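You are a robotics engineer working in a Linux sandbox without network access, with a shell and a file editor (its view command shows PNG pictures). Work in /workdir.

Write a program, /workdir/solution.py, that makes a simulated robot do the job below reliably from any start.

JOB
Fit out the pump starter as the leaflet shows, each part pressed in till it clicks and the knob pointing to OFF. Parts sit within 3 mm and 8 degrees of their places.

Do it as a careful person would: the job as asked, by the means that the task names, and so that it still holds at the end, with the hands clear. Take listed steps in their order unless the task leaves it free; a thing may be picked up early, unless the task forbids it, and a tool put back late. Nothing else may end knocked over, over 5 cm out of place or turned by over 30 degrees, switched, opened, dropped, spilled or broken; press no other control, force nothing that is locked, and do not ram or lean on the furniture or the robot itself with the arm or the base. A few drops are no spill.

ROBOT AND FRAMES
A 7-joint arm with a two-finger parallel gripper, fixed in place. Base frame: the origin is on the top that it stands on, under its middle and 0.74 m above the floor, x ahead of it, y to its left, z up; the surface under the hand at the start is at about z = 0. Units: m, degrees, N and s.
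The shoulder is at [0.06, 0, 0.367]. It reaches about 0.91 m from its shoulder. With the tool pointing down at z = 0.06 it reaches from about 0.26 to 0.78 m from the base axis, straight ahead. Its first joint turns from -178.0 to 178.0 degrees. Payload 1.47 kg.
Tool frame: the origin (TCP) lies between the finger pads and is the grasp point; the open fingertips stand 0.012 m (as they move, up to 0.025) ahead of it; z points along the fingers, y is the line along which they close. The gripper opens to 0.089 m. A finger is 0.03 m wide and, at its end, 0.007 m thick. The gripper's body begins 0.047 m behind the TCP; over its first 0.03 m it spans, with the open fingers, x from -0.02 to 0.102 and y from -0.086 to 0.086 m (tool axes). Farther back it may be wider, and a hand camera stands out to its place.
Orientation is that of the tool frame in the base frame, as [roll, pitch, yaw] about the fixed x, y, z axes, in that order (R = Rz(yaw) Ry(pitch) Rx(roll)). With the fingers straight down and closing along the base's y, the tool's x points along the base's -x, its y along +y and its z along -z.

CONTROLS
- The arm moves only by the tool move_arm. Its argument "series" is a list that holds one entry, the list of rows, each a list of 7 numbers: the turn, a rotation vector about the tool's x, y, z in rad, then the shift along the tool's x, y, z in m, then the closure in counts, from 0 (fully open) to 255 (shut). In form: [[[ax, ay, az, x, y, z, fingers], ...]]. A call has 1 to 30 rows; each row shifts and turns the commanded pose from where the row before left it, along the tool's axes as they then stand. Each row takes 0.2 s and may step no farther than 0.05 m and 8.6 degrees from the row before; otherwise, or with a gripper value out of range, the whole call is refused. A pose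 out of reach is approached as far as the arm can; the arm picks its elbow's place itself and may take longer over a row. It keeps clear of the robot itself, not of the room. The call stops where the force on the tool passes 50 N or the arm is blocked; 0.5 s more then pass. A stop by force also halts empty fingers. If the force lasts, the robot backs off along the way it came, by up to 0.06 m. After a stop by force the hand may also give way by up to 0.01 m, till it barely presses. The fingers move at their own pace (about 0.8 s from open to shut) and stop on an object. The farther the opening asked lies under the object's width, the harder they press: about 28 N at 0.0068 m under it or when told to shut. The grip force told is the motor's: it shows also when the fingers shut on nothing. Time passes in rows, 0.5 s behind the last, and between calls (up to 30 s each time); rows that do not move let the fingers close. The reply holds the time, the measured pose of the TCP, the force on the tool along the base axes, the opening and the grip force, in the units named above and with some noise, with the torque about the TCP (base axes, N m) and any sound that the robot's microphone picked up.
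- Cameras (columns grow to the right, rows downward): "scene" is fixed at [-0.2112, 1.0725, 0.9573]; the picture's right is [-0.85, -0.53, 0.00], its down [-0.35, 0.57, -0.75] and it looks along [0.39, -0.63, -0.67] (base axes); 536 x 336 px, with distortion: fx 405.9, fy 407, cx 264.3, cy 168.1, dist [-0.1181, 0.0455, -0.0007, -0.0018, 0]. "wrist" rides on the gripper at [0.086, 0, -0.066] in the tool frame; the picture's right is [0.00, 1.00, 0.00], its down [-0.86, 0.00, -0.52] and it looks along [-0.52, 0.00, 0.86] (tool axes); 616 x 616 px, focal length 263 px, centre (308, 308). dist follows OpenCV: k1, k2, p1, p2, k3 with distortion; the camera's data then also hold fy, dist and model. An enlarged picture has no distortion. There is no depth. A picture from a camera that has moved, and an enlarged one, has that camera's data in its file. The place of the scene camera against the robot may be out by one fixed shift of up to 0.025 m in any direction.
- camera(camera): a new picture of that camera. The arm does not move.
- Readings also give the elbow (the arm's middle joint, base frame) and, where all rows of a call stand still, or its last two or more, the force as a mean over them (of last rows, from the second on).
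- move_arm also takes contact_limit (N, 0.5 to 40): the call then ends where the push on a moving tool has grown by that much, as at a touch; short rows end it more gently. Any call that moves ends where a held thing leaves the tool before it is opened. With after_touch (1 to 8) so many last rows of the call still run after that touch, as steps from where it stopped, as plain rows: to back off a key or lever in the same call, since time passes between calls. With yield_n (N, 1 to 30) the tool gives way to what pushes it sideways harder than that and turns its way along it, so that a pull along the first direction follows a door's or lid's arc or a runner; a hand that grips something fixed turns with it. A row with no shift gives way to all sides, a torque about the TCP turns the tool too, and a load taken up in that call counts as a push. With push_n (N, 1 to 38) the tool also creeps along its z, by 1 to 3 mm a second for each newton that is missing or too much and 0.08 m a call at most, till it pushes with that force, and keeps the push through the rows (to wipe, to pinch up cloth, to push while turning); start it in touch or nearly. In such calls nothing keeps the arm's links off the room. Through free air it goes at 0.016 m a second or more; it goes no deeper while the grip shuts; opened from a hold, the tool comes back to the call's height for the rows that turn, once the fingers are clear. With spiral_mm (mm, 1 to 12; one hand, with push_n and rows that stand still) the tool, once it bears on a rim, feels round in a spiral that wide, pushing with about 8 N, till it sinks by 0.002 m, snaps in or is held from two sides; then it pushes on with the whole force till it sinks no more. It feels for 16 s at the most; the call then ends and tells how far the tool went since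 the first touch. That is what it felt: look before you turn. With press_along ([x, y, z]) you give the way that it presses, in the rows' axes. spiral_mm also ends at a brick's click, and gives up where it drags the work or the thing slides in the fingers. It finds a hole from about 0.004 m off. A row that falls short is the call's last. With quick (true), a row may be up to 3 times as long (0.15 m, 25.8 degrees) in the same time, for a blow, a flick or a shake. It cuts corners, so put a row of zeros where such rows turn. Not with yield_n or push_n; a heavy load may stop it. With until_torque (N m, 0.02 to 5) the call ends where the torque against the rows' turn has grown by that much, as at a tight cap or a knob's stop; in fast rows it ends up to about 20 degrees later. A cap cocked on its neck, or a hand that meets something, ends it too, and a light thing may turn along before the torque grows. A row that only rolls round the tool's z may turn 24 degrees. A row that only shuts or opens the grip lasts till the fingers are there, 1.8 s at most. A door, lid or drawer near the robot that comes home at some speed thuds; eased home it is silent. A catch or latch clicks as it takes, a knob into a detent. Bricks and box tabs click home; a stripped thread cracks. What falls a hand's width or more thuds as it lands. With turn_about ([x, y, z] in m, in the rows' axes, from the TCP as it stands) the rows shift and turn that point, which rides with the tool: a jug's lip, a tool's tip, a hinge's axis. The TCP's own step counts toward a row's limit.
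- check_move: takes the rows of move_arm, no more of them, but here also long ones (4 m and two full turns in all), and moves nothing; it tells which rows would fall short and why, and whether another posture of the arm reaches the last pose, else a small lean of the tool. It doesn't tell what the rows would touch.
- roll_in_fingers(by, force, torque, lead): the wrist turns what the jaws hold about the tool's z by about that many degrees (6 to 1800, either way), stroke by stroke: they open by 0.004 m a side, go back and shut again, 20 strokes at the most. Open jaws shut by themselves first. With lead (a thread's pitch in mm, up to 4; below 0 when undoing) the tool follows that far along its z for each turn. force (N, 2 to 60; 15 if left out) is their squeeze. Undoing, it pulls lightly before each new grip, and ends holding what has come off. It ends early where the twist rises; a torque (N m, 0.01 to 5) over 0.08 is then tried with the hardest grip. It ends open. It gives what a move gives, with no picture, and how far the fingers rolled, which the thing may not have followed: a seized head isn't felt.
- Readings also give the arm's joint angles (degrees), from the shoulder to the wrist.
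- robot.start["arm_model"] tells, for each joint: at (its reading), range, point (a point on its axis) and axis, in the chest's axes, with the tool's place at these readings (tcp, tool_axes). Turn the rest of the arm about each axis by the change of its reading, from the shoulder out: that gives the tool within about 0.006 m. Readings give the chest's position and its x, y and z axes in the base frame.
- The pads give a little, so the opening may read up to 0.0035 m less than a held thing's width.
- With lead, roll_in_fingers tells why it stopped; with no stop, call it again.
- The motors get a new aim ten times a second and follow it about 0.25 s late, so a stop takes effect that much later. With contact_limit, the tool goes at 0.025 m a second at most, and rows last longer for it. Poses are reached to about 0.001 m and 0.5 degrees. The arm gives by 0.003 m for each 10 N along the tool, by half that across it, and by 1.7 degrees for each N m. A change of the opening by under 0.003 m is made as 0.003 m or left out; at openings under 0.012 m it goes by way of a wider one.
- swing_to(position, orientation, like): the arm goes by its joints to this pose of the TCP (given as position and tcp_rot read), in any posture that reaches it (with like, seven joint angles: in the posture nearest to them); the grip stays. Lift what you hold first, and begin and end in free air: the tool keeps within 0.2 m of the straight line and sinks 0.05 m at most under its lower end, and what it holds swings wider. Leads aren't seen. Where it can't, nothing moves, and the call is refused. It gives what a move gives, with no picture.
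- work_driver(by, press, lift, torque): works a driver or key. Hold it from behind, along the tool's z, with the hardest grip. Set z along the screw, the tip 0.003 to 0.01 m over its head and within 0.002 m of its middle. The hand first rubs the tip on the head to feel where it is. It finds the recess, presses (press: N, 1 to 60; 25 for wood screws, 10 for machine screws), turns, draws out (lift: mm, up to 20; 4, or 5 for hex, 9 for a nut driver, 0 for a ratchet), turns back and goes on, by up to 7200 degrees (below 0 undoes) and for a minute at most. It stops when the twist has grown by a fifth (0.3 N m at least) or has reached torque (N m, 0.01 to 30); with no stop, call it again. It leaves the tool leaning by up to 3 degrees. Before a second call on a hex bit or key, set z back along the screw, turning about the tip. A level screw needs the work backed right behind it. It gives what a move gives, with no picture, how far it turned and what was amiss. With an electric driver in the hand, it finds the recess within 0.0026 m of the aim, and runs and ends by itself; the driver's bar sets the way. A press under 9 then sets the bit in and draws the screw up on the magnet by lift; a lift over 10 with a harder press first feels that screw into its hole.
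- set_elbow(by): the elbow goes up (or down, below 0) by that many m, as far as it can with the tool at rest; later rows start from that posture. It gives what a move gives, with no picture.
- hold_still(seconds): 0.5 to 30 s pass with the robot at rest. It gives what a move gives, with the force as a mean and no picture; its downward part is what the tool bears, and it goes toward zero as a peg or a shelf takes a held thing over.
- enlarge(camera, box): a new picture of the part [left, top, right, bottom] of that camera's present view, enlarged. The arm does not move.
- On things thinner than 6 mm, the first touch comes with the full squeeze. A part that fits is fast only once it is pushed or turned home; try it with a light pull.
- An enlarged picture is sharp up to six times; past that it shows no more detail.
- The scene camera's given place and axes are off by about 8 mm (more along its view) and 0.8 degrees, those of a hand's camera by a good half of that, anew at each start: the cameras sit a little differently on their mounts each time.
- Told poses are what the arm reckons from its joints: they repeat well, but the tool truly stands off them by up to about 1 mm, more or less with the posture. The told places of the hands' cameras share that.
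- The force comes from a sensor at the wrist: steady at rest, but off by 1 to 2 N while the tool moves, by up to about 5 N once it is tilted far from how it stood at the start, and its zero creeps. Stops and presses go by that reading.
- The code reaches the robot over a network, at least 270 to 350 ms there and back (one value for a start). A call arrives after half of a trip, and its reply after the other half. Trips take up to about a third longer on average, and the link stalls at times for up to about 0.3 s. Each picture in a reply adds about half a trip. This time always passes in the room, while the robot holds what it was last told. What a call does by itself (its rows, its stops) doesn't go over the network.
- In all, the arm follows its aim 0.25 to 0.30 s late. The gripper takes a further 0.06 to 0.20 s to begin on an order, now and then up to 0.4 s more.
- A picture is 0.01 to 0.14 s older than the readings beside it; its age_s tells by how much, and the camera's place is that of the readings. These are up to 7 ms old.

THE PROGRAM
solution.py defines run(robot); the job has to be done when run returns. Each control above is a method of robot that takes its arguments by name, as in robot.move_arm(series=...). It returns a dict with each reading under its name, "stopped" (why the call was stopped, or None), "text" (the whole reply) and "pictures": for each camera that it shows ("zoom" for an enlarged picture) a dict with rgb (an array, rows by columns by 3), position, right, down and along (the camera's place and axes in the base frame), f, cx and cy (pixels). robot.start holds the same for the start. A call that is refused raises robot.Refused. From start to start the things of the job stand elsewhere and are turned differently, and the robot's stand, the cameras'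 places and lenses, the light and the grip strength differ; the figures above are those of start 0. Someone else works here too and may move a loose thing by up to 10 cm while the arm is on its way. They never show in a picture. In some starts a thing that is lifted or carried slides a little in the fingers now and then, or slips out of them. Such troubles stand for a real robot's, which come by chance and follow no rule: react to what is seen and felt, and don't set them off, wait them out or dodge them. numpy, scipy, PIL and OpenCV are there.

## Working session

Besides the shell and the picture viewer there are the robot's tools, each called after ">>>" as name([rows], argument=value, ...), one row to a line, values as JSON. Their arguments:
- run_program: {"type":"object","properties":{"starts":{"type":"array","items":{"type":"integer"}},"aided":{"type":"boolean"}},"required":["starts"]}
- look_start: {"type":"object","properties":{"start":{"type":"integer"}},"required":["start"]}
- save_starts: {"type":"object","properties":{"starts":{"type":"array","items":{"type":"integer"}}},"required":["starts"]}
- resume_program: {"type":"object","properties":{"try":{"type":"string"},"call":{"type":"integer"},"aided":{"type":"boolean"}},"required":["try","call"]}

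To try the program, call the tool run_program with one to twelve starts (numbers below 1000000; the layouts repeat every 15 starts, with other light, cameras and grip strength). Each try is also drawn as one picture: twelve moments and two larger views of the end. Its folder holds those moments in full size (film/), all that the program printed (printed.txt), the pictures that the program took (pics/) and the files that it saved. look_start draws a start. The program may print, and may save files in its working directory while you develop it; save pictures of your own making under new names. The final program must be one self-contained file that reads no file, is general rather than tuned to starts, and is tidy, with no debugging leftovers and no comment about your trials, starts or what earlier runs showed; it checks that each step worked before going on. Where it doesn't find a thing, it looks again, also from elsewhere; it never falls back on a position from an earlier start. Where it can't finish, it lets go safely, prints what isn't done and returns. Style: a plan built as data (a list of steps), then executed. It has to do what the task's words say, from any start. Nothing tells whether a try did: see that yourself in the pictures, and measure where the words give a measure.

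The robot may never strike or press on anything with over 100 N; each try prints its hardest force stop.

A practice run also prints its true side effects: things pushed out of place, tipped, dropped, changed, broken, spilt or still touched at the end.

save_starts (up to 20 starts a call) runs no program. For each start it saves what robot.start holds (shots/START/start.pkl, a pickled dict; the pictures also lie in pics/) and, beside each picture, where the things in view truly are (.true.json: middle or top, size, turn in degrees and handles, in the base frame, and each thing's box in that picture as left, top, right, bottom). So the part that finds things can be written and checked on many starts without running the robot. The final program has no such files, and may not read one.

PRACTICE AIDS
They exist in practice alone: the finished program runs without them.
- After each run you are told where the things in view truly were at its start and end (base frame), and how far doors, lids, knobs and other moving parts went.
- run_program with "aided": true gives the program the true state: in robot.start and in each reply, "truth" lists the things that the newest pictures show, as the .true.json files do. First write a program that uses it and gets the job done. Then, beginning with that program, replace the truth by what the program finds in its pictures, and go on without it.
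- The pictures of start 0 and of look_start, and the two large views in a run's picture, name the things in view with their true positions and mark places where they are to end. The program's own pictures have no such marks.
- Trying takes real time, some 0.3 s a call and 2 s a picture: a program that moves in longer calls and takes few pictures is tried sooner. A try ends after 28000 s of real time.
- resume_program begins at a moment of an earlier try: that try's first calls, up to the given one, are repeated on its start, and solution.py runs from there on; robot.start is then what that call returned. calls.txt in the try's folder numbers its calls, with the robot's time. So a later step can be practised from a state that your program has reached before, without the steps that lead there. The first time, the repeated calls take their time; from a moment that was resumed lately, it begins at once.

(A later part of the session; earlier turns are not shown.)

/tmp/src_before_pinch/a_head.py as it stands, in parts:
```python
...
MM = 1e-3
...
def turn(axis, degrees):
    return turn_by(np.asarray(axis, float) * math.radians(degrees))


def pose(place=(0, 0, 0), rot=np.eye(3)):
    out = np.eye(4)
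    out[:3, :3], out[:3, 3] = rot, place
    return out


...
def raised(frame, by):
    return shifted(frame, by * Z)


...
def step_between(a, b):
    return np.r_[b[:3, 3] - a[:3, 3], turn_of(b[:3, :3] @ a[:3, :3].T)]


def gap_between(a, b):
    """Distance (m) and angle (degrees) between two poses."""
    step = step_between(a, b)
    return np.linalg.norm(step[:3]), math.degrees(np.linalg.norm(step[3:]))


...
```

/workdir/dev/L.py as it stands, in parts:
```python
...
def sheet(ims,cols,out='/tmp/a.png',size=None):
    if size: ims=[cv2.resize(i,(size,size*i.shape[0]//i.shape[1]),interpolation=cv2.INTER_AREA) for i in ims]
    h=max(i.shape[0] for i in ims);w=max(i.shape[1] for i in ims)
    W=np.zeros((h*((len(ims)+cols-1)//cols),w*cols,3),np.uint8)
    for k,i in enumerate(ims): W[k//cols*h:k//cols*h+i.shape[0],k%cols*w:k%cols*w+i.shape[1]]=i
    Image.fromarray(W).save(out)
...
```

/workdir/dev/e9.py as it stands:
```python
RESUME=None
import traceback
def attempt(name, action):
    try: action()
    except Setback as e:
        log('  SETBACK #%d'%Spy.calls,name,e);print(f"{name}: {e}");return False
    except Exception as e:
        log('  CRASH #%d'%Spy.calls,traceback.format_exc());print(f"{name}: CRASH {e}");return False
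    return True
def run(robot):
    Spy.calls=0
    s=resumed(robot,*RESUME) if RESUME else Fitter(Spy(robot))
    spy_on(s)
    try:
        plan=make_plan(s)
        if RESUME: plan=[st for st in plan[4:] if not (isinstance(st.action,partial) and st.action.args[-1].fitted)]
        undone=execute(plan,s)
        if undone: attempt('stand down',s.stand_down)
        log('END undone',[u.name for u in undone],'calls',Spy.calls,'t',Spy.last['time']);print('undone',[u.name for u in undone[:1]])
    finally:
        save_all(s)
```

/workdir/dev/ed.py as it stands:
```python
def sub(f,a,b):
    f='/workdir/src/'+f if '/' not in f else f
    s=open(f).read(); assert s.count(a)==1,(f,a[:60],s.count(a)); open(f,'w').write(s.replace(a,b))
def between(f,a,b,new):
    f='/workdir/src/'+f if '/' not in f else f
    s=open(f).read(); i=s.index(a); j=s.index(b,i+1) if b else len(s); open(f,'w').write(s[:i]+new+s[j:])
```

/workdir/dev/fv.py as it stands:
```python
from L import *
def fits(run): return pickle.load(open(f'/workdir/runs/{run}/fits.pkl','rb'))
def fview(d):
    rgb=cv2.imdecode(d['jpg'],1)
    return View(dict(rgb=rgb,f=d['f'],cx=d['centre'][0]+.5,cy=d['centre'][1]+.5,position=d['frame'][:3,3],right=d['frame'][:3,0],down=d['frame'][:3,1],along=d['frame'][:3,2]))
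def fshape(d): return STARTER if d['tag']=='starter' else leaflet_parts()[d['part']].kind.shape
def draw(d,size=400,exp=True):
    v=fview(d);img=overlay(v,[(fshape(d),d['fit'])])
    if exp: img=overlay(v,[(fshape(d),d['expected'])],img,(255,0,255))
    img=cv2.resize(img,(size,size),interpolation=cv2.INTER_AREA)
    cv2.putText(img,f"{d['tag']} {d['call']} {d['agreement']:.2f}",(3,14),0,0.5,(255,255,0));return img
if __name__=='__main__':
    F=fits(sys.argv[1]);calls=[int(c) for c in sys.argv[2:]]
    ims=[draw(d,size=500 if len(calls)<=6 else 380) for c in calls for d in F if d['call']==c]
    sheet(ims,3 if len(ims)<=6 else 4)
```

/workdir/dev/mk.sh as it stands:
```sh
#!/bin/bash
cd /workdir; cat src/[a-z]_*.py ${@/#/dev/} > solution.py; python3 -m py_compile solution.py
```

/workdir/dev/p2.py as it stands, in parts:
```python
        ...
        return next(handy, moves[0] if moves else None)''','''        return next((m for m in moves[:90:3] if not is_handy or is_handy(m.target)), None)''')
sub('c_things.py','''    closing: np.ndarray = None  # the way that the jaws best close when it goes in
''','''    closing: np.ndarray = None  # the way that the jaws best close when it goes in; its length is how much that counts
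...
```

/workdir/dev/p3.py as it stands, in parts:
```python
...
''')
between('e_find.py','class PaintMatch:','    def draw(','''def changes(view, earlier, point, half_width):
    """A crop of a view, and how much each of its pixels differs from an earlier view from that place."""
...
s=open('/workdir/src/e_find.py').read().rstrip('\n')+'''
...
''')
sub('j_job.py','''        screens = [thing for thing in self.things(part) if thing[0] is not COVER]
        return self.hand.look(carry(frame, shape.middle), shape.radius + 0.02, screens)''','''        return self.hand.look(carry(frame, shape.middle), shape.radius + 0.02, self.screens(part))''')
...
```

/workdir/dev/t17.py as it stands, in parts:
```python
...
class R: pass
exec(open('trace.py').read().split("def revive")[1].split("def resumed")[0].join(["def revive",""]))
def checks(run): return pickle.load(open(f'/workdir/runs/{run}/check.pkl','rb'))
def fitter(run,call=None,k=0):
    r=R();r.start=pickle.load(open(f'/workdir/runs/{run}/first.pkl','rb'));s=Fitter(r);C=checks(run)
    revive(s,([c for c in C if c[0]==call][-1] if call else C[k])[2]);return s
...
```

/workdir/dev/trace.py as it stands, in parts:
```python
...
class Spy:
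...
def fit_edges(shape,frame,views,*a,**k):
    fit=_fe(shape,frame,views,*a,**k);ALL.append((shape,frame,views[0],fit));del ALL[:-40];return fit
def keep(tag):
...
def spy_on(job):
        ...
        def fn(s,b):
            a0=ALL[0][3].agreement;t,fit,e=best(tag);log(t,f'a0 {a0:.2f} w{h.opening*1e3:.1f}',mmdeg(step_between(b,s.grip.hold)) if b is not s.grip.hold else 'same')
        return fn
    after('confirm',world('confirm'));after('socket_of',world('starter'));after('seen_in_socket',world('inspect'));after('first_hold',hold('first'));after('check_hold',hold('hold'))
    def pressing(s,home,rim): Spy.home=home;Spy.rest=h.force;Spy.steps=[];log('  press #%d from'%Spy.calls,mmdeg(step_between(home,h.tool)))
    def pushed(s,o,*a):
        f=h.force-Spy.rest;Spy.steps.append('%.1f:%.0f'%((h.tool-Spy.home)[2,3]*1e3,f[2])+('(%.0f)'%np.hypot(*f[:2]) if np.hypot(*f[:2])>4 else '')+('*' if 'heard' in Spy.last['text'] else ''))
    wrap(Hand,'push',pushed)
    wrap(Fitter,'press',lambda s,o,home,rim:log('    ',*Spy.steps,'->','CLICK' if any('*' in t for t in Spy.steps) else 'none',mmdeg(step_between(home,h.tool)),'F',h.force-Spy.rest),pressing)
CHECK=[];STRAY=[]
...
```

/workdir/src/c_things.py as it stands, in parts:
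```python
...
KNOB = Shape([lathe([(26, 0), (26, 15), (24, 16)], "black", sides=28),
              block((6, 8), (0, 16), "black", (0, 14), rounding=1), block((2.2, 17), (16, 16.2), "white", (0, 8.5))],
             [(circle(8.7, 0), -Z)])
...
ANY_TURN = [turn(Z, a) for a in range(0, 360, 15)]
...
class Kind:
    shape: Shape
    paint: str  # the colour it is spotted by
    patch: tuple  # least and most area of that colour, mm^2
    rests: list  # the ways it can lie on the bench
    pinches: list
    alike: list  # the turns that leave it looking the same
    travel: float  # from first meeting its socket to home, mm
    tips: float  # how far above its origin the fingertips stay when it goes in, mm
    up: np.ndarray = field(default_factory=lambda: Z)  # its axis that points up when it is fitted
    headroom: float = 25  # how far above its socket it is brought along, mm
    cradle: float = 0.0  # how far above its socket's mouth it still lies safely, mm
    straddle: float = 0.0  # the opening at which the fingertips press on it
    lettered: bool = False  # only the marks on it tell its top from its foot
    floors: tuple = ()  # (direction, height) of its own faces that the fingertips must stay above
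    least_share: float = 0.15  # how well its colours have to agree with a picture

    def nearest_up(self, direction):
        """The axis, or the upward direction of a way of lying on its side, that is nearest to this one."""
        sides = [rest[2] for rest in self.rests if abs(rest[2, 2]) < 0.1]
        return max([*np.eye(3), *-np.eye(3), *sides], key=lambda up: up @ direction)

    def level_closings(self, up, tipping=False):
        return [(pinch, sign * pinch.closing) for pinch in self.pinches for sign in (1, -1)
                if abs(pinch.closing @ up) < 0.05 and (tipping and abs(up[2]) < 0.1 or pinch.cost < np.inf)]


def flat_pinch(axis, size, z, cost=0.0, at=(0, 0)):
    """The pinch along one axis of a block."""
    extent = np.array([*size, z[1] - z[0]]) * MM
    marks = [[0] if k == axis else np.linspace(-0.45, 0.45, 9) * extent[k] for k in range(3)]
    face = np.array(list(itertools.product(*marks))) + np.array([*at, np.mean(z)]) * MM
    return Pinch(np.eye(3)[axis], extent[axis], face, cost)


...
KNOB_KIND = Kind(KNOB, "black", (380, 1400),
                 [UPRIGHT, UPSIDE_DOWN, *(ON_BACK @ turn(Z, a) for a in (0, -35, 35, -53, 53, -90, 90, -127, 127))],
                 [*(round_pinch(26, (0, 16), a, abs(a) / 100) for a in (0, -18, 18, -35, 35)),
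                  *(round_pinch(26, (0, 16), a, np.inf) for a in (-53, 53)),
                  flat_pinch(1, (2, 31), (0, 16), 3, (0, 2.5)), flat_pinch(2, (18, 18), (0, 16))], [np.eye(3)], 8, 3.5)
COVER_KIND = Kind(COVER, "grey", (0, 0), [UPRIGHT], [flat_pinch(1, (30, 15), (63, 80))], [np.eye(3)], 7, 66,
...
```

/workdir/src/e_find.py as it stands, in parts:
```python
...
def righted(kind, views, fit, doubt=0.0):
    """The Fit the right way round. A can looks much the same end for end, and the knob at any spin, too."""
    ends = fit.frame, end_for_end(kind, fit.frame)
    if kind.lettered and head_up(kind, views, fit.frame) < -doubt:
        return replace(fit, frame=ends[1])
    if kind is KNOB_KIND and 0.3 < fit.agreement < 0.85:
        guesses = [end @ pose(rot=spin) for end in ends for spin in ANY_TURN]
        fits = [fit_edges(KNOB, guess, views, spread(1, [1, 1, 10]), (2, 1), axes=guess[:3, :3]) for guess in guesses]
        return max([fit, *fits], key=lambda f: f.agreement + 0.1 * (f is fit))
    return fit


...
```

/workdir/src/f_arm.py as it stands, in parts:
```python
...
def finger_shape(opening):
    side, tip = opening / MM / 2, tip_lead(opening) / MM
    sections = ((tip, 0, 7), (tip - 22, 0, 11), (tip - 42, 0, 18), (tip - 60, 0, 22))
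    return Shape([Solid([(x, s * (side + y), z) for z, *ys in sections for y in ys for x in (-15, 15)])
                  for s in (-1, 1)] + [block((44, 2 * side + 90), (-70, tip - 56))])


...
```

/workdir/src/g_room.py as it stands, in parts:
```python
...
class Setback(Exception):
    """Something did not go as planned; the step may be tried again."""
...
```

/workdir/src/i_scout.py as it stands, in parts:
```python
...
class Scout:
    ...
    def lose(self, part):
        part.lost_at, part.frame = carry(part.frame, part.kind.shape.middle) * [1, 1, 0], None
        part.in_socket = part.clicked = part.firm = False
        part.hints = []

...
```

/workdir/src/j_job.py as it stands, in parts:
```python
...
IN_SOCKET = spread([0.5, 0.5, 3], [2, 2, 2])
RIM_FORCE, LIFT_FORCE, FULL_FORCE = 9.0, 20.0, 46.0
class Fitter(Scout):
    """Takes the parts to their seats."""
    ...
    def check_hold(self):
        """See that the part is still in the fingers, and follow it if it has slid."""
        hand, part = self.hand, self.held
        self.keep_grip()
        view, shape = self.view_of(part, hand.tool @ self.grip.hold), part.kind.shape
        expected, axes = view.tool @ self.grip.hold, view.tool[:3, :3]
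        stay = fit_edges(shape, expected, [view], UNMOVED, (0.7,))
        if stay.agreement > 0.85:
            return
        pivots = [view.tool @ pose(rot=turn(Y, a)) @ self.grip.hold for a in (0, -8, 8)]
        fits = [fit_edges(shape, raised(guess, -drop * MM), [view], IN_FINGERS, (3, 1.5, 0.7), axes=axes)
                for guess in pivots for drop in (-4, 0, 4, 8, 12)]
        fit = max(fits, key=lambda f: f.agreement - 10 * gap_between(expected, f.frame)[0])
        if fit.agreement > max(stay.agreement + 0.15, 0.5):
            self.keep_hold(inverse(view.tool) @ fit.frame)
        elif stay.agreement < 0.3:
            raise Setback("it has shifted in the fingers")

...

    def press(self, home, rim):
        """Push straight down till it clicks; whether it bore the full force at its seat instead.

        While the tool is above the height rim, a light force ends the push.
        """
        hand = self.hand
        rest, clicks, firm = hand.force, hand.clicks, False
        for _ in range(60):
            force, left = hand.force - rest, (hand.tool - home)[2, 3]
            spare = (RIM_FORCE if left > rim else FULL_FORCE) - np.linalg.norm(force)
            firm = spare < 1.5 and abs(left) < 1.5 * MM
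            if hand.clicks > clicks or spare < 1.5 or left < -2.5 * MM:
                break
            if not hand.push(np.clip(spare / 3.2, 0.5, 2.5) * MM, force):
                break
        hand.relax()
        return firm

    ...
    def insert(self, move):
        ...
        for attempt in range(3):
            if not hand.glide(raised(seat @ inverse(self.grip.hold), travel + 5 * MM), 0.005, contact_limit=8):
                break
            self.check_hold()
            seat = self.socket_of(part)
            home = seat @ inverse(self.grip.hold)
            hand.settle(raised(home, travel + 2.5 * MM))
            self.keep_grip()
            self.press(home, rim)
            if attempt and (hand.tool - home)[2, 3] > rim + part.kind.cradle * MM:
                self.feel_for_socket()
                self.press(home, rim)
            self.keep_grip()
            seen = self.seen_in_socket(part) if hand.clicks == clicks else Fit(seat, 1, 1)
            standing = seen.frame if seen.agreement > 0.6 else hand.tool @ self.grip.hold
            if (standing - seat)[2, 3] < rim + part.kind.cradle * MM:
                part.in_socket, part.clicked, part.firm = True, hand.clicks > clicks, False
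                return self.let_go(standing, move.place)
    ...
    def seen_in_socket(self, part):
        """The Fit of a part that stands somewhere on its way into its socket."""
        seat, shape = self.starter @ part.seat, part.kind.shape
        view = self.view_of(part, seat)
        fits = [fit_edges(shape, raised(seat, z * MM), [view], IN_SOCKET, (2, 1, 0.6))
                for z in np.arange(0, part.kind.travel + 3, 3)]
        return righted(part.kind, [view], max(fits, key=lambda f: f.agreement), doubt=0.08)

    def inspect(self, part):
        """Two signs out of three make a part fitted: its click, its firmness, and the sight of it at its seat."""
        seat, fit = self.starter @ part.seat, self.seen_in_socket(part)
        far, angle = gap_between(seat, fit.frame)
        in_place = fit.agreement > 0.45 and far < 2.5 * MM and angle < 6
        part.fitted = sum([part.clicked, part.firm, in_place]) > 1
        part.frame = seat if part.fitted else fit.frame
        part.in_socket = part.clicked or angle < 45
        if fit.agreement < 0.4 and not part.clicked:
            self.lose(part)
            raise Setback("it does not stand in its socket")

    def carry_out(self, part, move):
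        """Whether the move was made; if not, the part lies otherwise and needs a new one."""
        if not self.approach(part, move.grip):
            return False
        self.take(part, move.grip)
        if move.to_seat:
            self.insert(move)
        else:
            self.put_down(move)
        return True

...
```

View /tmp/a.png

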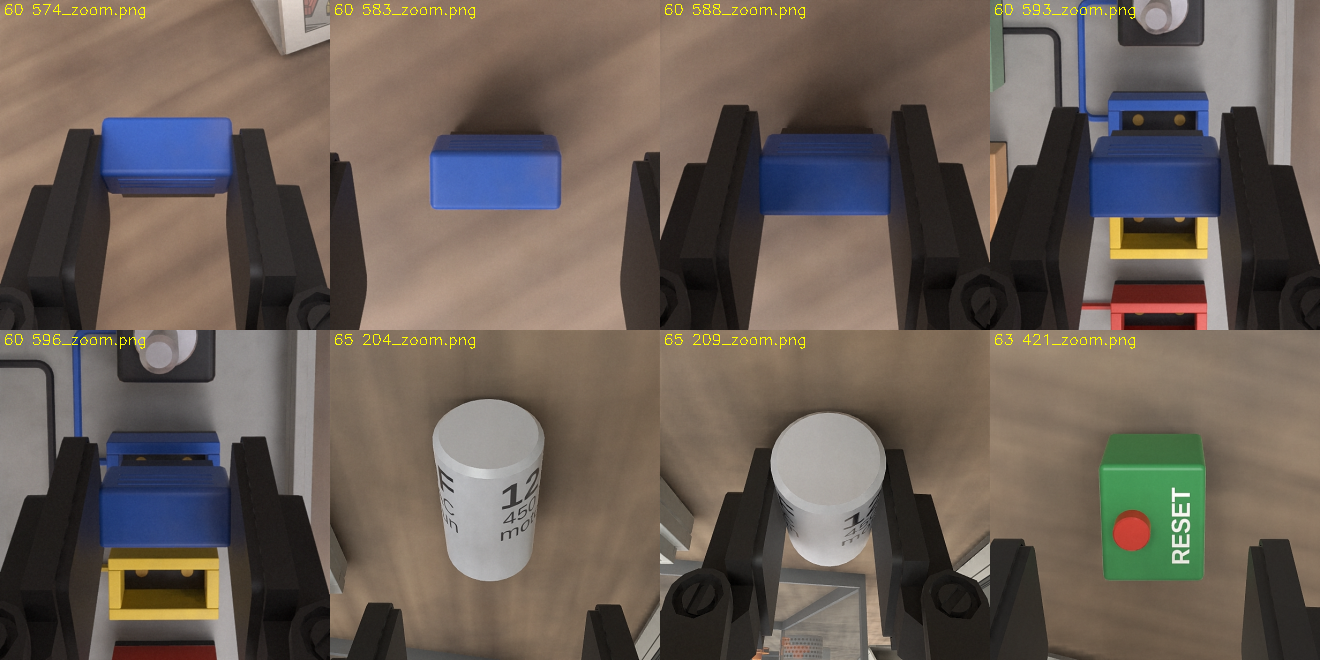

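```bash
cd /workdir/dev; OMP_NUM_THREADS=1 python3 - <<'E'
from fv import *
ims=[]
for run,calls in (('028_start60',(580,591)),('028_start65',(198,)),('028_start63',range(413,424)),('028_start62',(171,)),('028_start67',(300,))):
    ims+=[draw(d,330) for d in fits(run) if d['call'] in calls]
sheet(ims,4)
E
grep -A16 "TUMBLED" ../runs/028_start63/trace.txt | cut -c1-160
```

```text
  TUMBLED #412 a0.98 s1.00 share1.01 up [ 0.45 -0.87  0.22] at [ 0.53 -0.17  0.01] 2s
 move #412 bench -2>12 w32 skew0 c2.1 from [ 0.54 -0.19] to [ 0.54 -0.26]
  confirm #416 a1.00 s0.93 [0.20 0.45 -0.38 0.01 0.17 -0.17]
  first #420 a0.34 s0.79 a0 0.34 w31.9 same
  hold #423 a0.29 s0.71 a0 0.14 w28.8 same
  SETBACK #423 fit the overload trip it has shifted in the fingers
   #428 t646 move_arm stopped in row 19: FORCE F [0.1, -0.1, -0.1]
  LOSE overload trip #430 [ 0.52 -0.2   0.01]
 move #433 bench 50>-40 w26 skew0 c2.9 from [ 0.52 -0.21] to [ 0.5  -0.19]
  confirm #438 a1.00 s0.99 [-0.41 0.25 -0.47 -0.23 -0.11 -0.18]
  first #442 a0.98 s0.68 a0 0.98 w26.0 [-0.57 -0.10 0.03 0.00 0.07 -0.06]
  hold #449 a0.89 s0.68 a0 0.89 w26.0 same
 move #454 SEAT 12>12 w26 skew0 c0.4 from [ 0.5  -0.19] to [ 0.47 -0.32]
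  confirm #459 a1.00 s1.00 [0.14 -0.24 -0.84 -0.05 -0.04 0.44]
  first #463 a1.00 s0.51 a0 1.00 w26.0 [-1.26 -0.09 0.08 0.08 -0.12 -0.28]
  hold #467 a1.00 s0.51 a0 1.00 w26.0 same
  hold #470 a1.00 s0.51 a0 1.00 w26.0 same
```

View /tmp/a.png

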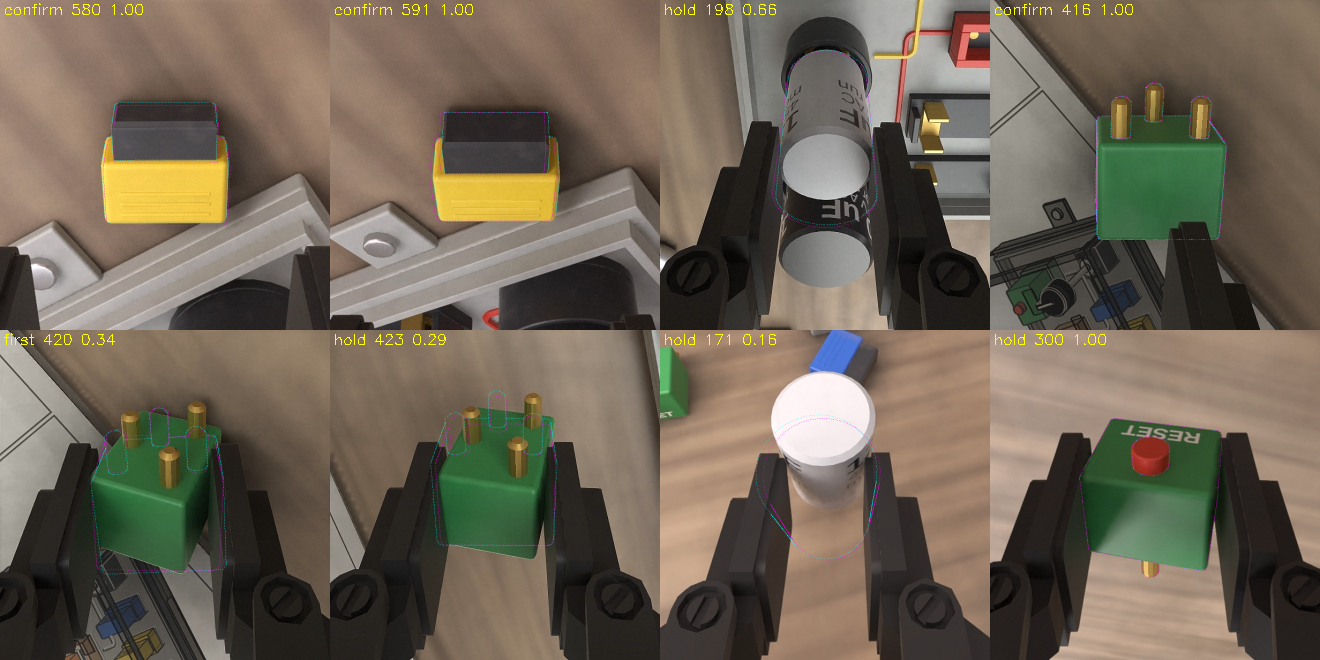

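```bash
cd /workdir/dev; cat > /tmp/x.py <<'E'
from ed import *
sub('c_things.py',"""    least_share: float = 0.15""","""    shove: float = np.inf  # the most force it is pushed with while it is in the fingers, N
    askew: tuple = (45, 180)  # how many degrees off it may stand in its socket, before and after its click
    least_share: float = 0.15""")
sub('c_things.py',"""flat_pinch(2, (18, 18), (0, 16))], [np.eye(3)], 8, 3.5)""","""flat_pinch(2, (18, 18), (0, 16))], [np.eye(3)], 8, 3.5,
                 shove=12, askew=(4.5, 7))""")
sub('e_find.py',"""    if kind is KNOB_KIND and 0.3 < fit.agreement < 0.85:
        guesses = [end @ pose(rot=spin) for end in ends for spin in ANY_TURN]
""","""    if kind is KNOB_KIND and fit.agreement > 0.3:
        guesses = [end @ pose(rot=turn(Z, a)) for end in ends for a in range(0, 360, 6)]
""")
sub('e_find.py',"f.agreement + 0.1 * (f is fit))","f.agreement + 0.05 * (f is fit))")
sub('j_job.py',"for drop in (-4, 0, 4, 8, 12)]","for drop in range(-4, 25, 4)]")
sub('j_job.py',"def press(self, home, rim):","def press(self, home, rim, most=np.inf):")
sub('j_job.py',"(RIM_FORCE if left > rim else FULL_FORCE)","(RIM_FORCE if left > rim else min(most, FULL_FORCE))")
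sub('j_job.py',"""            self.press(home, rim)
            if attempt""","""            self.press(home, rim, part.kind.shove)
            if attempt""")
sub('j_job.py',"""                self.press(home, rim)
""","""                self.press(home, rim, part.kind.shove)
""")
between('j_job.py','    def inspect(','    def carry_out(','''    def inspect(self, part):
        """Two signs out of three make a part fitted: its click, its firmness, and the sight of it at its seat.

        One that stands askew has to be taken out again.
        """
        seat, fit = self.starter @ part.seat, self.seen_in_socket(part)
        far, angle = gap_between(seat, fit.frame)
        if fit.agreement > 0.55 and angle > part.kind.askew[part.clicked]:
            part.in_socket = part.clicked = part.firm = False
        in_place = fit.agreement > 0.45 and far < 2.5 * MM and angle < 6
        part.fitted = sum([part.clicked, part.firm, in_place]) > 1
        part.frame = seat if part.fitted else fit.frame
        if fit.agreement < 0.4 and not part.clicked:
            self.lose(part)
            raise Setback("it does not stand in its socket")

''')
sub('trace.py',"def pressing(s,home,rim):","def pressing(s,home,rim,*a):") if False else None
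E
PYTHONPATH=.:$PYTHONPATH python3 /tmp/x.py; sed -i "s/def pressing(s,home,rim):/def pressing(s,home,rim,*a):/; s/lambda s,o,home,rim:log/lambda s,o,home,rim,*a:log/" trace.py
cat > /tmp/x.py <<'E'
from fv import *
from t17 import fitter
for run in sorted(x.split('/')[-1] for x in glob.glob('/workdir/runs/02[1468]*')):
    F=fits(run);s=fitter(run,k=-1);seat=s.starter@s.parts[10].seat;out=[]
    for d in F:
        if d['part']==10 and d['tag']=='inspect':
            v=fview(d);v.screens=[(finger_shape(d['opening']),d['tool'])];t=time.time()
            f0=max([fit_edges(KNOB, raised(seat, z * MM), [v], IN_SOCKET, (2, 1, 0.6)) for z in (0,3,6,9)],key=lambda f:f.agreement)
            f=righted(KNOB_KIND,[v],f0,.08)
            out.append('#%d %.2f>%.2f yaw %.1f ang %.1f'%(d['call'],f0.agreement,f.agreement,np.degrees(step_between(seat,f.frame)[5]),gap_between(seat,f.frame)[1]))
    print(run,' | '.join(out[-3:]),'%.1fs'%(time.time()-t))
E
PYTHONPATH=.:$PYTHONPATH OMP_NUM_THREADS=1 python3 /tmp/x.py
```

```text
021_start25 #930 0.98>0.98 yaw 0.5 ang 0.8 | #933 0.97>0.97 yaw 0.4 ang 0.6 | #950 0.98>0.98 yaw 0.9 ang 1.2 0.9s
021_start35 #946 1.00>1.00 yaw 2.1 ang 2.1 | #949 1.00>1.00 yaw 2.3 ang 2.3 | #968 1.00>1.00 yaw 2.3 ang 2.4 0.9s
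021_start36 #963 0.99>0.99 yaw -0.2 ang 0.3 | #987 0.99>0.99 yaw 0.6 ang 0.7 0.9s
021_start45  0.9s
021_start49 #813 0.97>0.97 yaw 0.1 ang 0.7 1.0s
021_start52 #841 0.96>0.96 yaw -1.3 ang 1.4 | #844 0.97>0.97 yaw -1.4 ang 1.4 | #863 0.99>0.99 yaw -0.8 ang 1.3 1.0s
024_start0  1.0s
024_start1  1.0s
024_start3  1.0s
024_start8  1.1s
026_start1 #1058 0.97>0.97 yaw 0.2 ang 0.6 | #1061 1.00>1.00 yaw 0.2 ang 0.3 | #1079 0.99>0.99 yaw 0.0 ang 0.5 1.1s
026_start10 #1228 0.97>0.97 yaw -2.2 ang 2.3 0.9s
026_start3 #1068 0.98>0.98 yaw 0.0 ang 0.8 1.0s
026_start8 #1227 0.97>0.97 yaw 0.1 ang 0.5 1.0s
028_start60 #887 0.98>0.98 yaw 0.0 ang 0.3 | #905 0.99>0.99 yaw 0.0 ang 0.9 1.0s
028_start62 #884 0.67>0.97 yaw -8.6 ang 8.7 | #887 0.77>0.97 yaw -8.7 ang 8.7 | #911 0.77>1.00 yaw -8.6 ang 8.7 0.9s
028_start63 #955 0.96>0.96 yaw -0.0 ang 0.3 | #958 0.97>0.97 yaw -0.2 ang 1.0 | #983 0.98>0.98 yaw -0.0 ang 0.7 0.9s
028_start64 #852 0.97>0.97 yaw 0.1 ang 0.8 0.9s
028_start65 #826 1.00>1.00 yaw 0.1 ang 0.6 0.9s
028_start66 #888 0.99>0.99 yaw 1.3 ang 1.3 0.9s
028_start67 #834 0.99>0.99 yaw 0.0 ang 0.1 0.9s
028_start69 #840 0.98>0.98 yaw 0.1 ang 0.9 0.9s
```

```bash
cd /workdir/dev; cat > askew.py <<'E'
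_N=[0];_so=Fitter.socket_of;_ins2=Fitter.insert
def _socket(s,part):
    seat=_so(s,part)
    return seat@pose(rot=turn(Z,10 if _N[0]==1 else -9)) if part.kind is KNOB_KIND and _N[0]<=2 else seat
def _insert(s,move):
    if s.held.kind is KNOB_KIND: _N[0]+=1;KNOB_KIND.shove=np.inf if _N[0]==2 else 12;KNOB_KIND.askew=(45 if _N[0]==2 else 4.5,7)
    return _ins2(s,move)
Fitter.socket_of=_socket;Fitter.insert=_insert
E
./mk.sh trace.py e9.py askew.py
```

```text
(no output)
```

>>> run_program(starts=[62,64,67])

```text
start 62: the program ran to its end; ended at 1647 s after 1060 calls; force stops 0; side effects: none; picture: runs/029_start62/film.png
truly, at the start (base frame, m): black start capacitor middle [0.679, 0.447, 0.018], turned 29.0 degrees; silver run capacitor middle [0.389, 0.3, 0.014], turned 100.0 degrees; orange plug-in relay middle [0.694, 0.266, 0.011], turned 156.0 degrees; green overload trip middle [0.571, 0.316, 0.013], turned -140.0 degrees; cartridge fuse middle [0.387, 0.17, 0.007], turned -75.0 degrees; cartridge fuse middle [0.741, 0.379, 0.007], turned 54.0 degrees; red link plug middle [0.685, 0.142, 0.007], turned -170.0 degrees; yellow link plug middle [0.838, 0.15, 0.007], turned -29.0 degrees; blue link plug middle [0.492, 0.253, 0.007], turned -176.0 degrees; clear starter cover middle [0.329, -0.105, 0.04], turned -123.0 degrees; black pointer knob middle [0.307, 0.175, 0.008], turned -145.0 degrees
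truly, at the end (base frame, m): black start capacitor middle [0.573, 0.14, 0.04], turned 135.0 degrees; silver run capacitor middle [0.533, 0.101, 0.037], turned 76.0 degrees; orange plug-in relay middle [0.496, 0.063, 0.034], turned -135.0 degrees; green overload trip middle [0.456, 0.023, 0.033], turned -135.0 degrees; cartridge fuse middle [0.507, 0.169, 0.023], turned -135.0 degrees; cartridge fuse middle [0.532, 0.194, 0.023], turned -135.0 degrees; red link plug middle [0.478, 0.14, 0.026], turned 45.0 degrees; yellow link plug middle [0.454, 0.116, 0.026], turned -136.0 degrees; blue link plug middle [0.43, 0.092, 0.026], turned 45.0 degrees; clear starter cover middle [0.488, 0.106, 0.054], turned -135.0 degrees; black pointer knob middle [0.403, 0.063, 0.085], turned -134.0 degrees; pump starter leaflet middle [0.679, -0.124, 0.133], turned -136.0 degrees
fit the relay: the arm stopped on its way (the held thing left the tool; the commanded pose is now the measured one)
fit the knob, pointing to OFF: it is caught on something
undone []

start 64: the program ran to its end; ended at 1504 s after 981 calls; force stops 0; side effects: none; picture: runs/029_start64/film.png
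truly, at the start (base frame, m): black start capacitor middle [0.283, 0.085, 0.018], turned 101.0 degrees; silver run capacitor middle [0.386, -0.011, 0.014], turned 174.0 degrees; orange plug-in relay middle [0.366, 0.34, 0.011], turned -128.0 degrees; green overload trip middle [0.287, 0.248, 0.013], turned 56.0 degrees; cartridge fuse middle [0.486, -0.218, 0.007], turned -96.0 degrees; cartridge fuse middle [0.204, -0.018, 0.007], turned -28.0 degrees; red link plug middle [0.413, 0.124, 0.007], turned 143.0 degrees; yellow link plug middle [0.391, 0.181, 0.007], turned 124.0 degrees; blue link plug middle [0.23, 0.138, 0.007], turned -81.0 degrees; clear starter cover middle [0.806, -0.252, 0.04], turned -55.0 degrees; black pointer knob middle [0.509, -0.328, 0.008], turned 175.0 degrees
truly, at the end (base frame, m): black start capacitor middle [0.496, 0.007, 0.04], turned 120.0 degrees; silver run capacitor middle [0.536, -0.032, 0.037], turned -45.0 degrees; orange plug-in relay middle [0.573, -0.07, 0.035], turned -45.0 degrees; green overload trip middle [0.613, -0.109, 0.033], turned -45.0 degrees; cartridge fuse middle [0.442, -0.033, 0.023], turned 135.0 degrees; cartridge fuse middle [0.467, -0.059, 0.024], turned -45.0 degrees; red link plug middle [0.496, -0.087, 0.026], turned 135.0 degrees; yellow link plug middle [0.52, -0.112, 0.026], turned 135.0 degrees; blue link plug middle [0.545, -0.136, 0.026], turned -45.0 degrees; clear starter cover middle [0.53, -0.078, 0.054], turned -45.0 degrees; black pointer knob middle [0.574, -0.163, 0.085], turned -45.0 degrees; pump starter leaflet middle [0.675, 0.139, 0.133], turned -42.0 degrees
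fit the knob, pointing to OFF: it is caught on something
undone []

start 67: the program ran to its end; ended at 1540 s after 996 calls; force stops 0; side effects: none; picture: runs/029_start67/film.png
truly, at the start (base frame, m): black start capacitor middle [0.598, 0.279, 0.018], turned -89.0 degrees; silver run capacitor middle [0.517, 0.21, 0.014], turned 10.0 degrees; orange plug-in relay middle [0.453, 0.297, 0.011], turned 99.0 degrees; green overload trip middle [0.736, 0.354, 0.013], turned 38.0 degrees; cartridge fuse middle [0.756, 0.204, 0.007], turned -102.0 degrees; cartridge fuse middle [0.785, 0.305, 0.007], turned 123.0 degrees; red link plug middle [0.624, 0.108, 0.007], turned -92.0 degrees; yellow link plug middle [0.566, 0.007, 0.007], turned 165.0 degrees; blue link plug middle [0.433, 0.201, 0.007], turned -36.0 degrees; clear starter cover middle [0.227, -0.234, 0.04], turned -135.0 degrees; black pointer knob middle [0.484, -0.128, 0.008], turned 13.0 degrees; pump starter leaflet middle [0.66, -0.155, 0.133], turned -135.0 degrees
truly, at the end (base frame, m): black start capacitor middle [0.502, 0.069, 0.04], turned 135.0 degrees; silver run capacitor middle [0.462, 0.03, 0.037], turned 73.0 degrees; orange plug-in relay middle [0.425, -0.008, 0.034], turned 45.0 degrees; green overload trip middle [0.385, -0.047, 0.033], turned -135.0 degrees; cartridge fuse middle [0.462, 0.124, 0.023], turned -135.0 degrees; cartridge fuse middle [0.437, 0.098, 0.023], turned 45.0 degrees; red link plug middle [0.407, 0.069, 0.026], turned -135.0 degrees; yellow link plug middle [0.383, 0.045, 0.026], turned -135.0 degrees; blue link plug middle [0.359, 0.021, 0.026], turned -135.0 degrees; clear starter cover middle [0.417, 0.035, 0.054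], turned -135.0 degrees; black pointer knob middle [0.332, -0.008, 0.085], turned -136.0 degrees; pump starter leaflet middle [0.66, -0.155, 0.133], turned -135.0 degrees
fit the overload trip: it has turned too far in the fingers
fit the overload trip: it has shifted in the fingers
fit the overload trip: the arm stopped on its way (the held thing left the tool; the commanded pose is now the measured one)
fit the first fuse: the arm stopped on its way (the held thing left the tool; the commanded pose is now the measured one)
fit the yellow link plug: it has slipped out of the fingers
undone []
```

```bash
cd /workdir; for s in 62 64 67; do echo "## $s"; tac runs/029_start$s/trace.txt | sed '/== knob/q' | tac | grep -vE "^  (first|hold|starter|press)|POSTURE" | cut -c1-190; done
```

```text
## 62
== knob call 864
 move #868 SEAT 12>12 w26 skew0 c0.7 from [0.31 0.18] to [0.4  0.06]
  confirm #871 a0.74 s1.00 [0.01 -0.00 -1.26 -0.23 -0.11 -6.21]
     7.9:0 5.6:0 3.4:0 0.9:2 0.8:5 0.7:11 -> none [0.43 -0.29 0.87 -0.05 0.08 -0.39] F [-0.3 -0.1  0.8]
  inspect #898 a0.69 s0.58 [1.53 -1.15 14.90 -178.26 12.35 2.66]
  inspect #901 a0.80 s1.00 [0.86 -0.35 15.33 -149.13 100.79 -1.02]
 move #901 SEAT -0>0 w26 skew0 c0.2 from [0.4  0.06] to [0.4  0.06]
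  confirm #904 a0.76 s1.00 [-0.10 0.05 -0.99 0.07 0.09 -4.13]
     9.0:0 5.4:0 3.7:0 0.5:0 0.1:3 -0.0:10 0.2:19(6) 0.2:20 -1.2:23 -4.0:23 -> none [0.29 -1.47 -3.74 0.58 -0.27 -0.07] F [-0.3  0.   0.9]
  inspect #934 a0.72 s0.59 [0.21 -1.44 15.97 -168.95 54.12 0.01]
  inspect #937 a0.73 s1.00 [0.47 -1.19 15.35 -147.63 101.57 1.48]
     9.2:-0 7.1:0 4.6:0 2.0:0 0.5:2 0.4:9 0.3:16(4) 0.3:19 0.2:26(4) -0.9:29* -> CLICK [-0.28 -0.27 -0.80 0.14 -0.28 0.29] F [0.4 0.6 0.8]
  inspect #955 a0.72 s1.00 [0.56 -1.36 13.86 -146.12 104.55 2.24]
 move #955 SEAT 1>0 w26 skew0 c0.1 from [0.4  0.06] to [0.4  0.06]
  confirm #958 a0.74 s1.00 [-0.08 0.08 -1.04 0.18 -0.04 -3.11]
   #963 t1488 move_arm heard: pop / stopped in row 2: FORCE F [-3.8, -1.3, 17.6]
  SETBACK #965 fit the knob, pointing to OFF it is caught on something
  LOSE knob #968 [0.4  0.06 0.08]
  CHANGE #990 [ 91.15 -30.55  83.99]
  TUMBLED #990 a0.88 s1.00 share0.86 up [0.01 0.01 1.  ] at [0.4  0.06 0.08] 5s
 move #990 SEAT -1>0 w26 skew0 c0.4 from [0.4  0.06] to [0.4  0.06]
  confirm #994 a0.72 s1.00 [0.09 -0.11 -1.43 0.16 -0.16 2.88]
     8.2:2 6.1:0 3.8:0 1.1:0 0.4:6 0.3:11 -> none [0.97 -0.56 0.49 0.35 0.15 0.27] F [-0.2  0.1  0.9]
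  inspect #1016 a0.70 s0.62 [0.99 -1.14 16.11 -176.19 -26.38 1.74]
  inspect #1019 a0.78 s1.00 [1.53 -0.95 15.10 -155.28 90.76 3.11]
     9.3:0 6.8:-0 4.0:0 1.9:-0 0.3:3 0.2:8 0.1:14 0.1:18 -0.0:25(4) -0.8:27* -> CLICK [-0.38 -0.27 -0.60 0.21 -0.49 0.39] F [0.  0.  0.6]
  inspect #1037 a0.73 s1.00 [0.71 -1.21 13.71 -142.40 109.75 2.17]
END undone [] calls 1060 t 1646.7
## 64
== knob call 803
 move #806 SEAT -0>-0 w26 skew0 c0.8 from [ 0.51 -0.33] to [ 0.57 -0.16]
  confirm #812 a0.83 s1.00 [0.01 0.04 -1.27 -0.08 0.05 -6.13]
     9.1:0 5.6:-0 3.5:0 0.9:0 0.8:4 0.7:10(6) -> none [0.07 -0.49 0.92 -0.15 -0.06 -0.38] F [-0.3 -0.1  0.6]
  inspect #835 a0.75 s0.75 [0.13 -0.39 15.97 115.68 136.27 0.64]
  inspect #838 a0.81 s1.00 [0.31 -0.42 15.57 116.08 137.46 0.92]
 move #838 SEAT 0>-0 w26 skew0 c0.0 from [ 0.57 -0.16] to [ 0.57 -0.16]
  confirm #841 a0.80 s1.00 [0.05 0.09 -1.04 0.03 -0.04 -5.86]
     8.9:1 8.8:6 5.6:0 2.5:0 0.6:1 0.5:6 0.6:11(5) 0.6:13 0.5:17 0.4:20 -0.2:23 -1.8:23 -3.9:24* -> CLICK [-0.53 -0.45 -4.15 -0.16 -0.89 -0.04] F [-0.2 -0.4  0.9]
  inspect #872 a0.73 s1.00 [-0.53 -0.64 14.53 -101.84 147.26 0.30]
 move #872 SEAT 1>-0 w26 skew0 c0.0 from [ 0.57 -0.16] to [ 0.57 -0.16]
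  confirm #875 a0.81 s1.00 [0.08 0.04 -1.09 0.07 0.09 -6.06]
   #880 t1345 move_arm heard: pop / stopped in row 2: FORCE F [0.3, -0.7, 1.1]
  SETBACK #882 fit the knob, pointing to OFF it is caught on something
  LOSE knob #885 [ 0.57 -0.16  0.08]
  CHANGE #906 [ 91.27 -30.37  83.79]
  TUMBLED #906 a0.97 s1.00 share0.96 up [-0.  0.  1.] at [ 0.57 -0.16  0.08] 6s
 move #906 SEAT 12>12 w26 skew0 c0.5 from [ 0.57 -0.16] to [ 0.57 -0.16]
  confirm #910 a0.79 s1.00 [0.02 0.07 -1.08 -0.07 -0.12 -5.99]
     8.4:1 8.1:4 4.9:0 2.0:1 0.3:2 0.2:6 0.2:10 0.2:11 -> none [0.01 -0.42 0.25 0.05 0.18 -0.07] F [-0.2  0.3  1.3]
  inspect #932 a0.72 s0.72 [-0.33 -0.65 15.38 127.33 127.08 1.47]
  inspect #935 a0.78 s0.99 [0.00 -0.42 15.49 127.24 127.12 0.55]
     9.6:0 7.8:0 4.7:-0 2.6:-0 0.2:2 0.2:6 0.1:10(4) 0.1:14 0.0:16 -0.1:21(4) -0.1:23 -1.1:27* -> CLICK [-0.47 -0.18 -0.89 -0.11 -0.80 0.10] F [-0.3  0.4  0.7]
  inspect #959 a0.73 s1.00 [-0.24 -0.48 14.45 -126.47 -127.56 -1.06]
END undone [] calls 981 t 1503.6
## 67
== knob call 845
 move #848 SEAT 12>12 w26 skew0 c2.3 from [ 0.48 -0.13] to [ 0.33 -0.01]
  confirm #853 a0.79 s1.00 [0.03 -0.11 -1.02 0.25 0.05 -5.93]
     9.2:3 9.2:10 -> none [0.29 0.28 9.17 -0.12 -0.21 0.11] F [0.4 0.3 0.8]
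  inspect #880 a0.67 s0.72 [0.97 -1.00 24.08 162.35 -76.91 -1.43]
     8.3:0 6.1:-0 3.5:0 1.2:3 1.2:6 1.1:12 -> none [-0.06 0.07 1.29 0.05 0.16 0.15] F [ 0.2 -0.2  0.3]
  inspect #898 a0.68 s0.72 [0.47 -1.18 15.95 137.32 -115.77 -1.28]
  inspect #901 a0.80 s1.00 [0.38 -0.62 16.27 137.75 -115.80 0.30]
 move #901 SEAT 25>25 w26 skew0 c1.1 from [ 0.33 -0.01] to [ 0.33 -0.01]
  confirm #904 a0.71 s1.00 [-0.04 0.08 -0.96 -0.17 -0.22 0.03]
     8.4:-0 5.0:-0 3.0:-0 0.7:3 0.6:10 0.4:16 -0.7:23* -> CLICK [0.15 0.35 -0.70 0.19 -0.14 0.27] F [-1.2  1.1  4. ]
  inspect #931 a0.70 s0.99 [0.02 -1.10 15.21 172.74 49.92 -0.10]
 move #931 SEAT 25>25 w26 skew0 c1.1 from [ 0.33 -0.01] to [ 0.33 -0.01]
  confirm #934 a0.76 s1.00 [-0.02 0.08 -0.93 -0.10 -0.15 -6.15]
   #939 t1459 move_arm heard: pop F [0.2, 0.7, -0.4]
     8.1:-0 5.6:-0 2.3:0 0.9:2 0.8:10 0.7:13 -> none [0.56 -0.08 1.02 -0.24 0.09 -0.06] F [0.  0.1 1.2]
  inspect #956 a0.73 s0.80 [0.08 -1.09 16.32 126.13 -127.69 1.30]
  inspect #959 a0.76 s0.99 [0.50 -1.23 16.27 126.51 -128.04 0.08]
     9.9:-0 6.7:0 4.8:0 2.7:-0 0.7:1 0.5:9 0.2:15 -0.8:21(4)* -> CLICK [-0.51 0.74 -0.54 0.03 -0.51 -0.23] F [-0.1  0.1  0.8]
  inspect #977 a0.80 s1.00 [-0.04 -0.31 14.44 -124.05 129.83 -0.28]
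END undone [] calls 995 t 1539.9
```

```bash
cd /workdir/dev; sed -i 's/del ALL\[:-40\]/del ALL[:-300]/' trace.py; ./mk.sh trace.py e9.py
```

```text
(no output)
```

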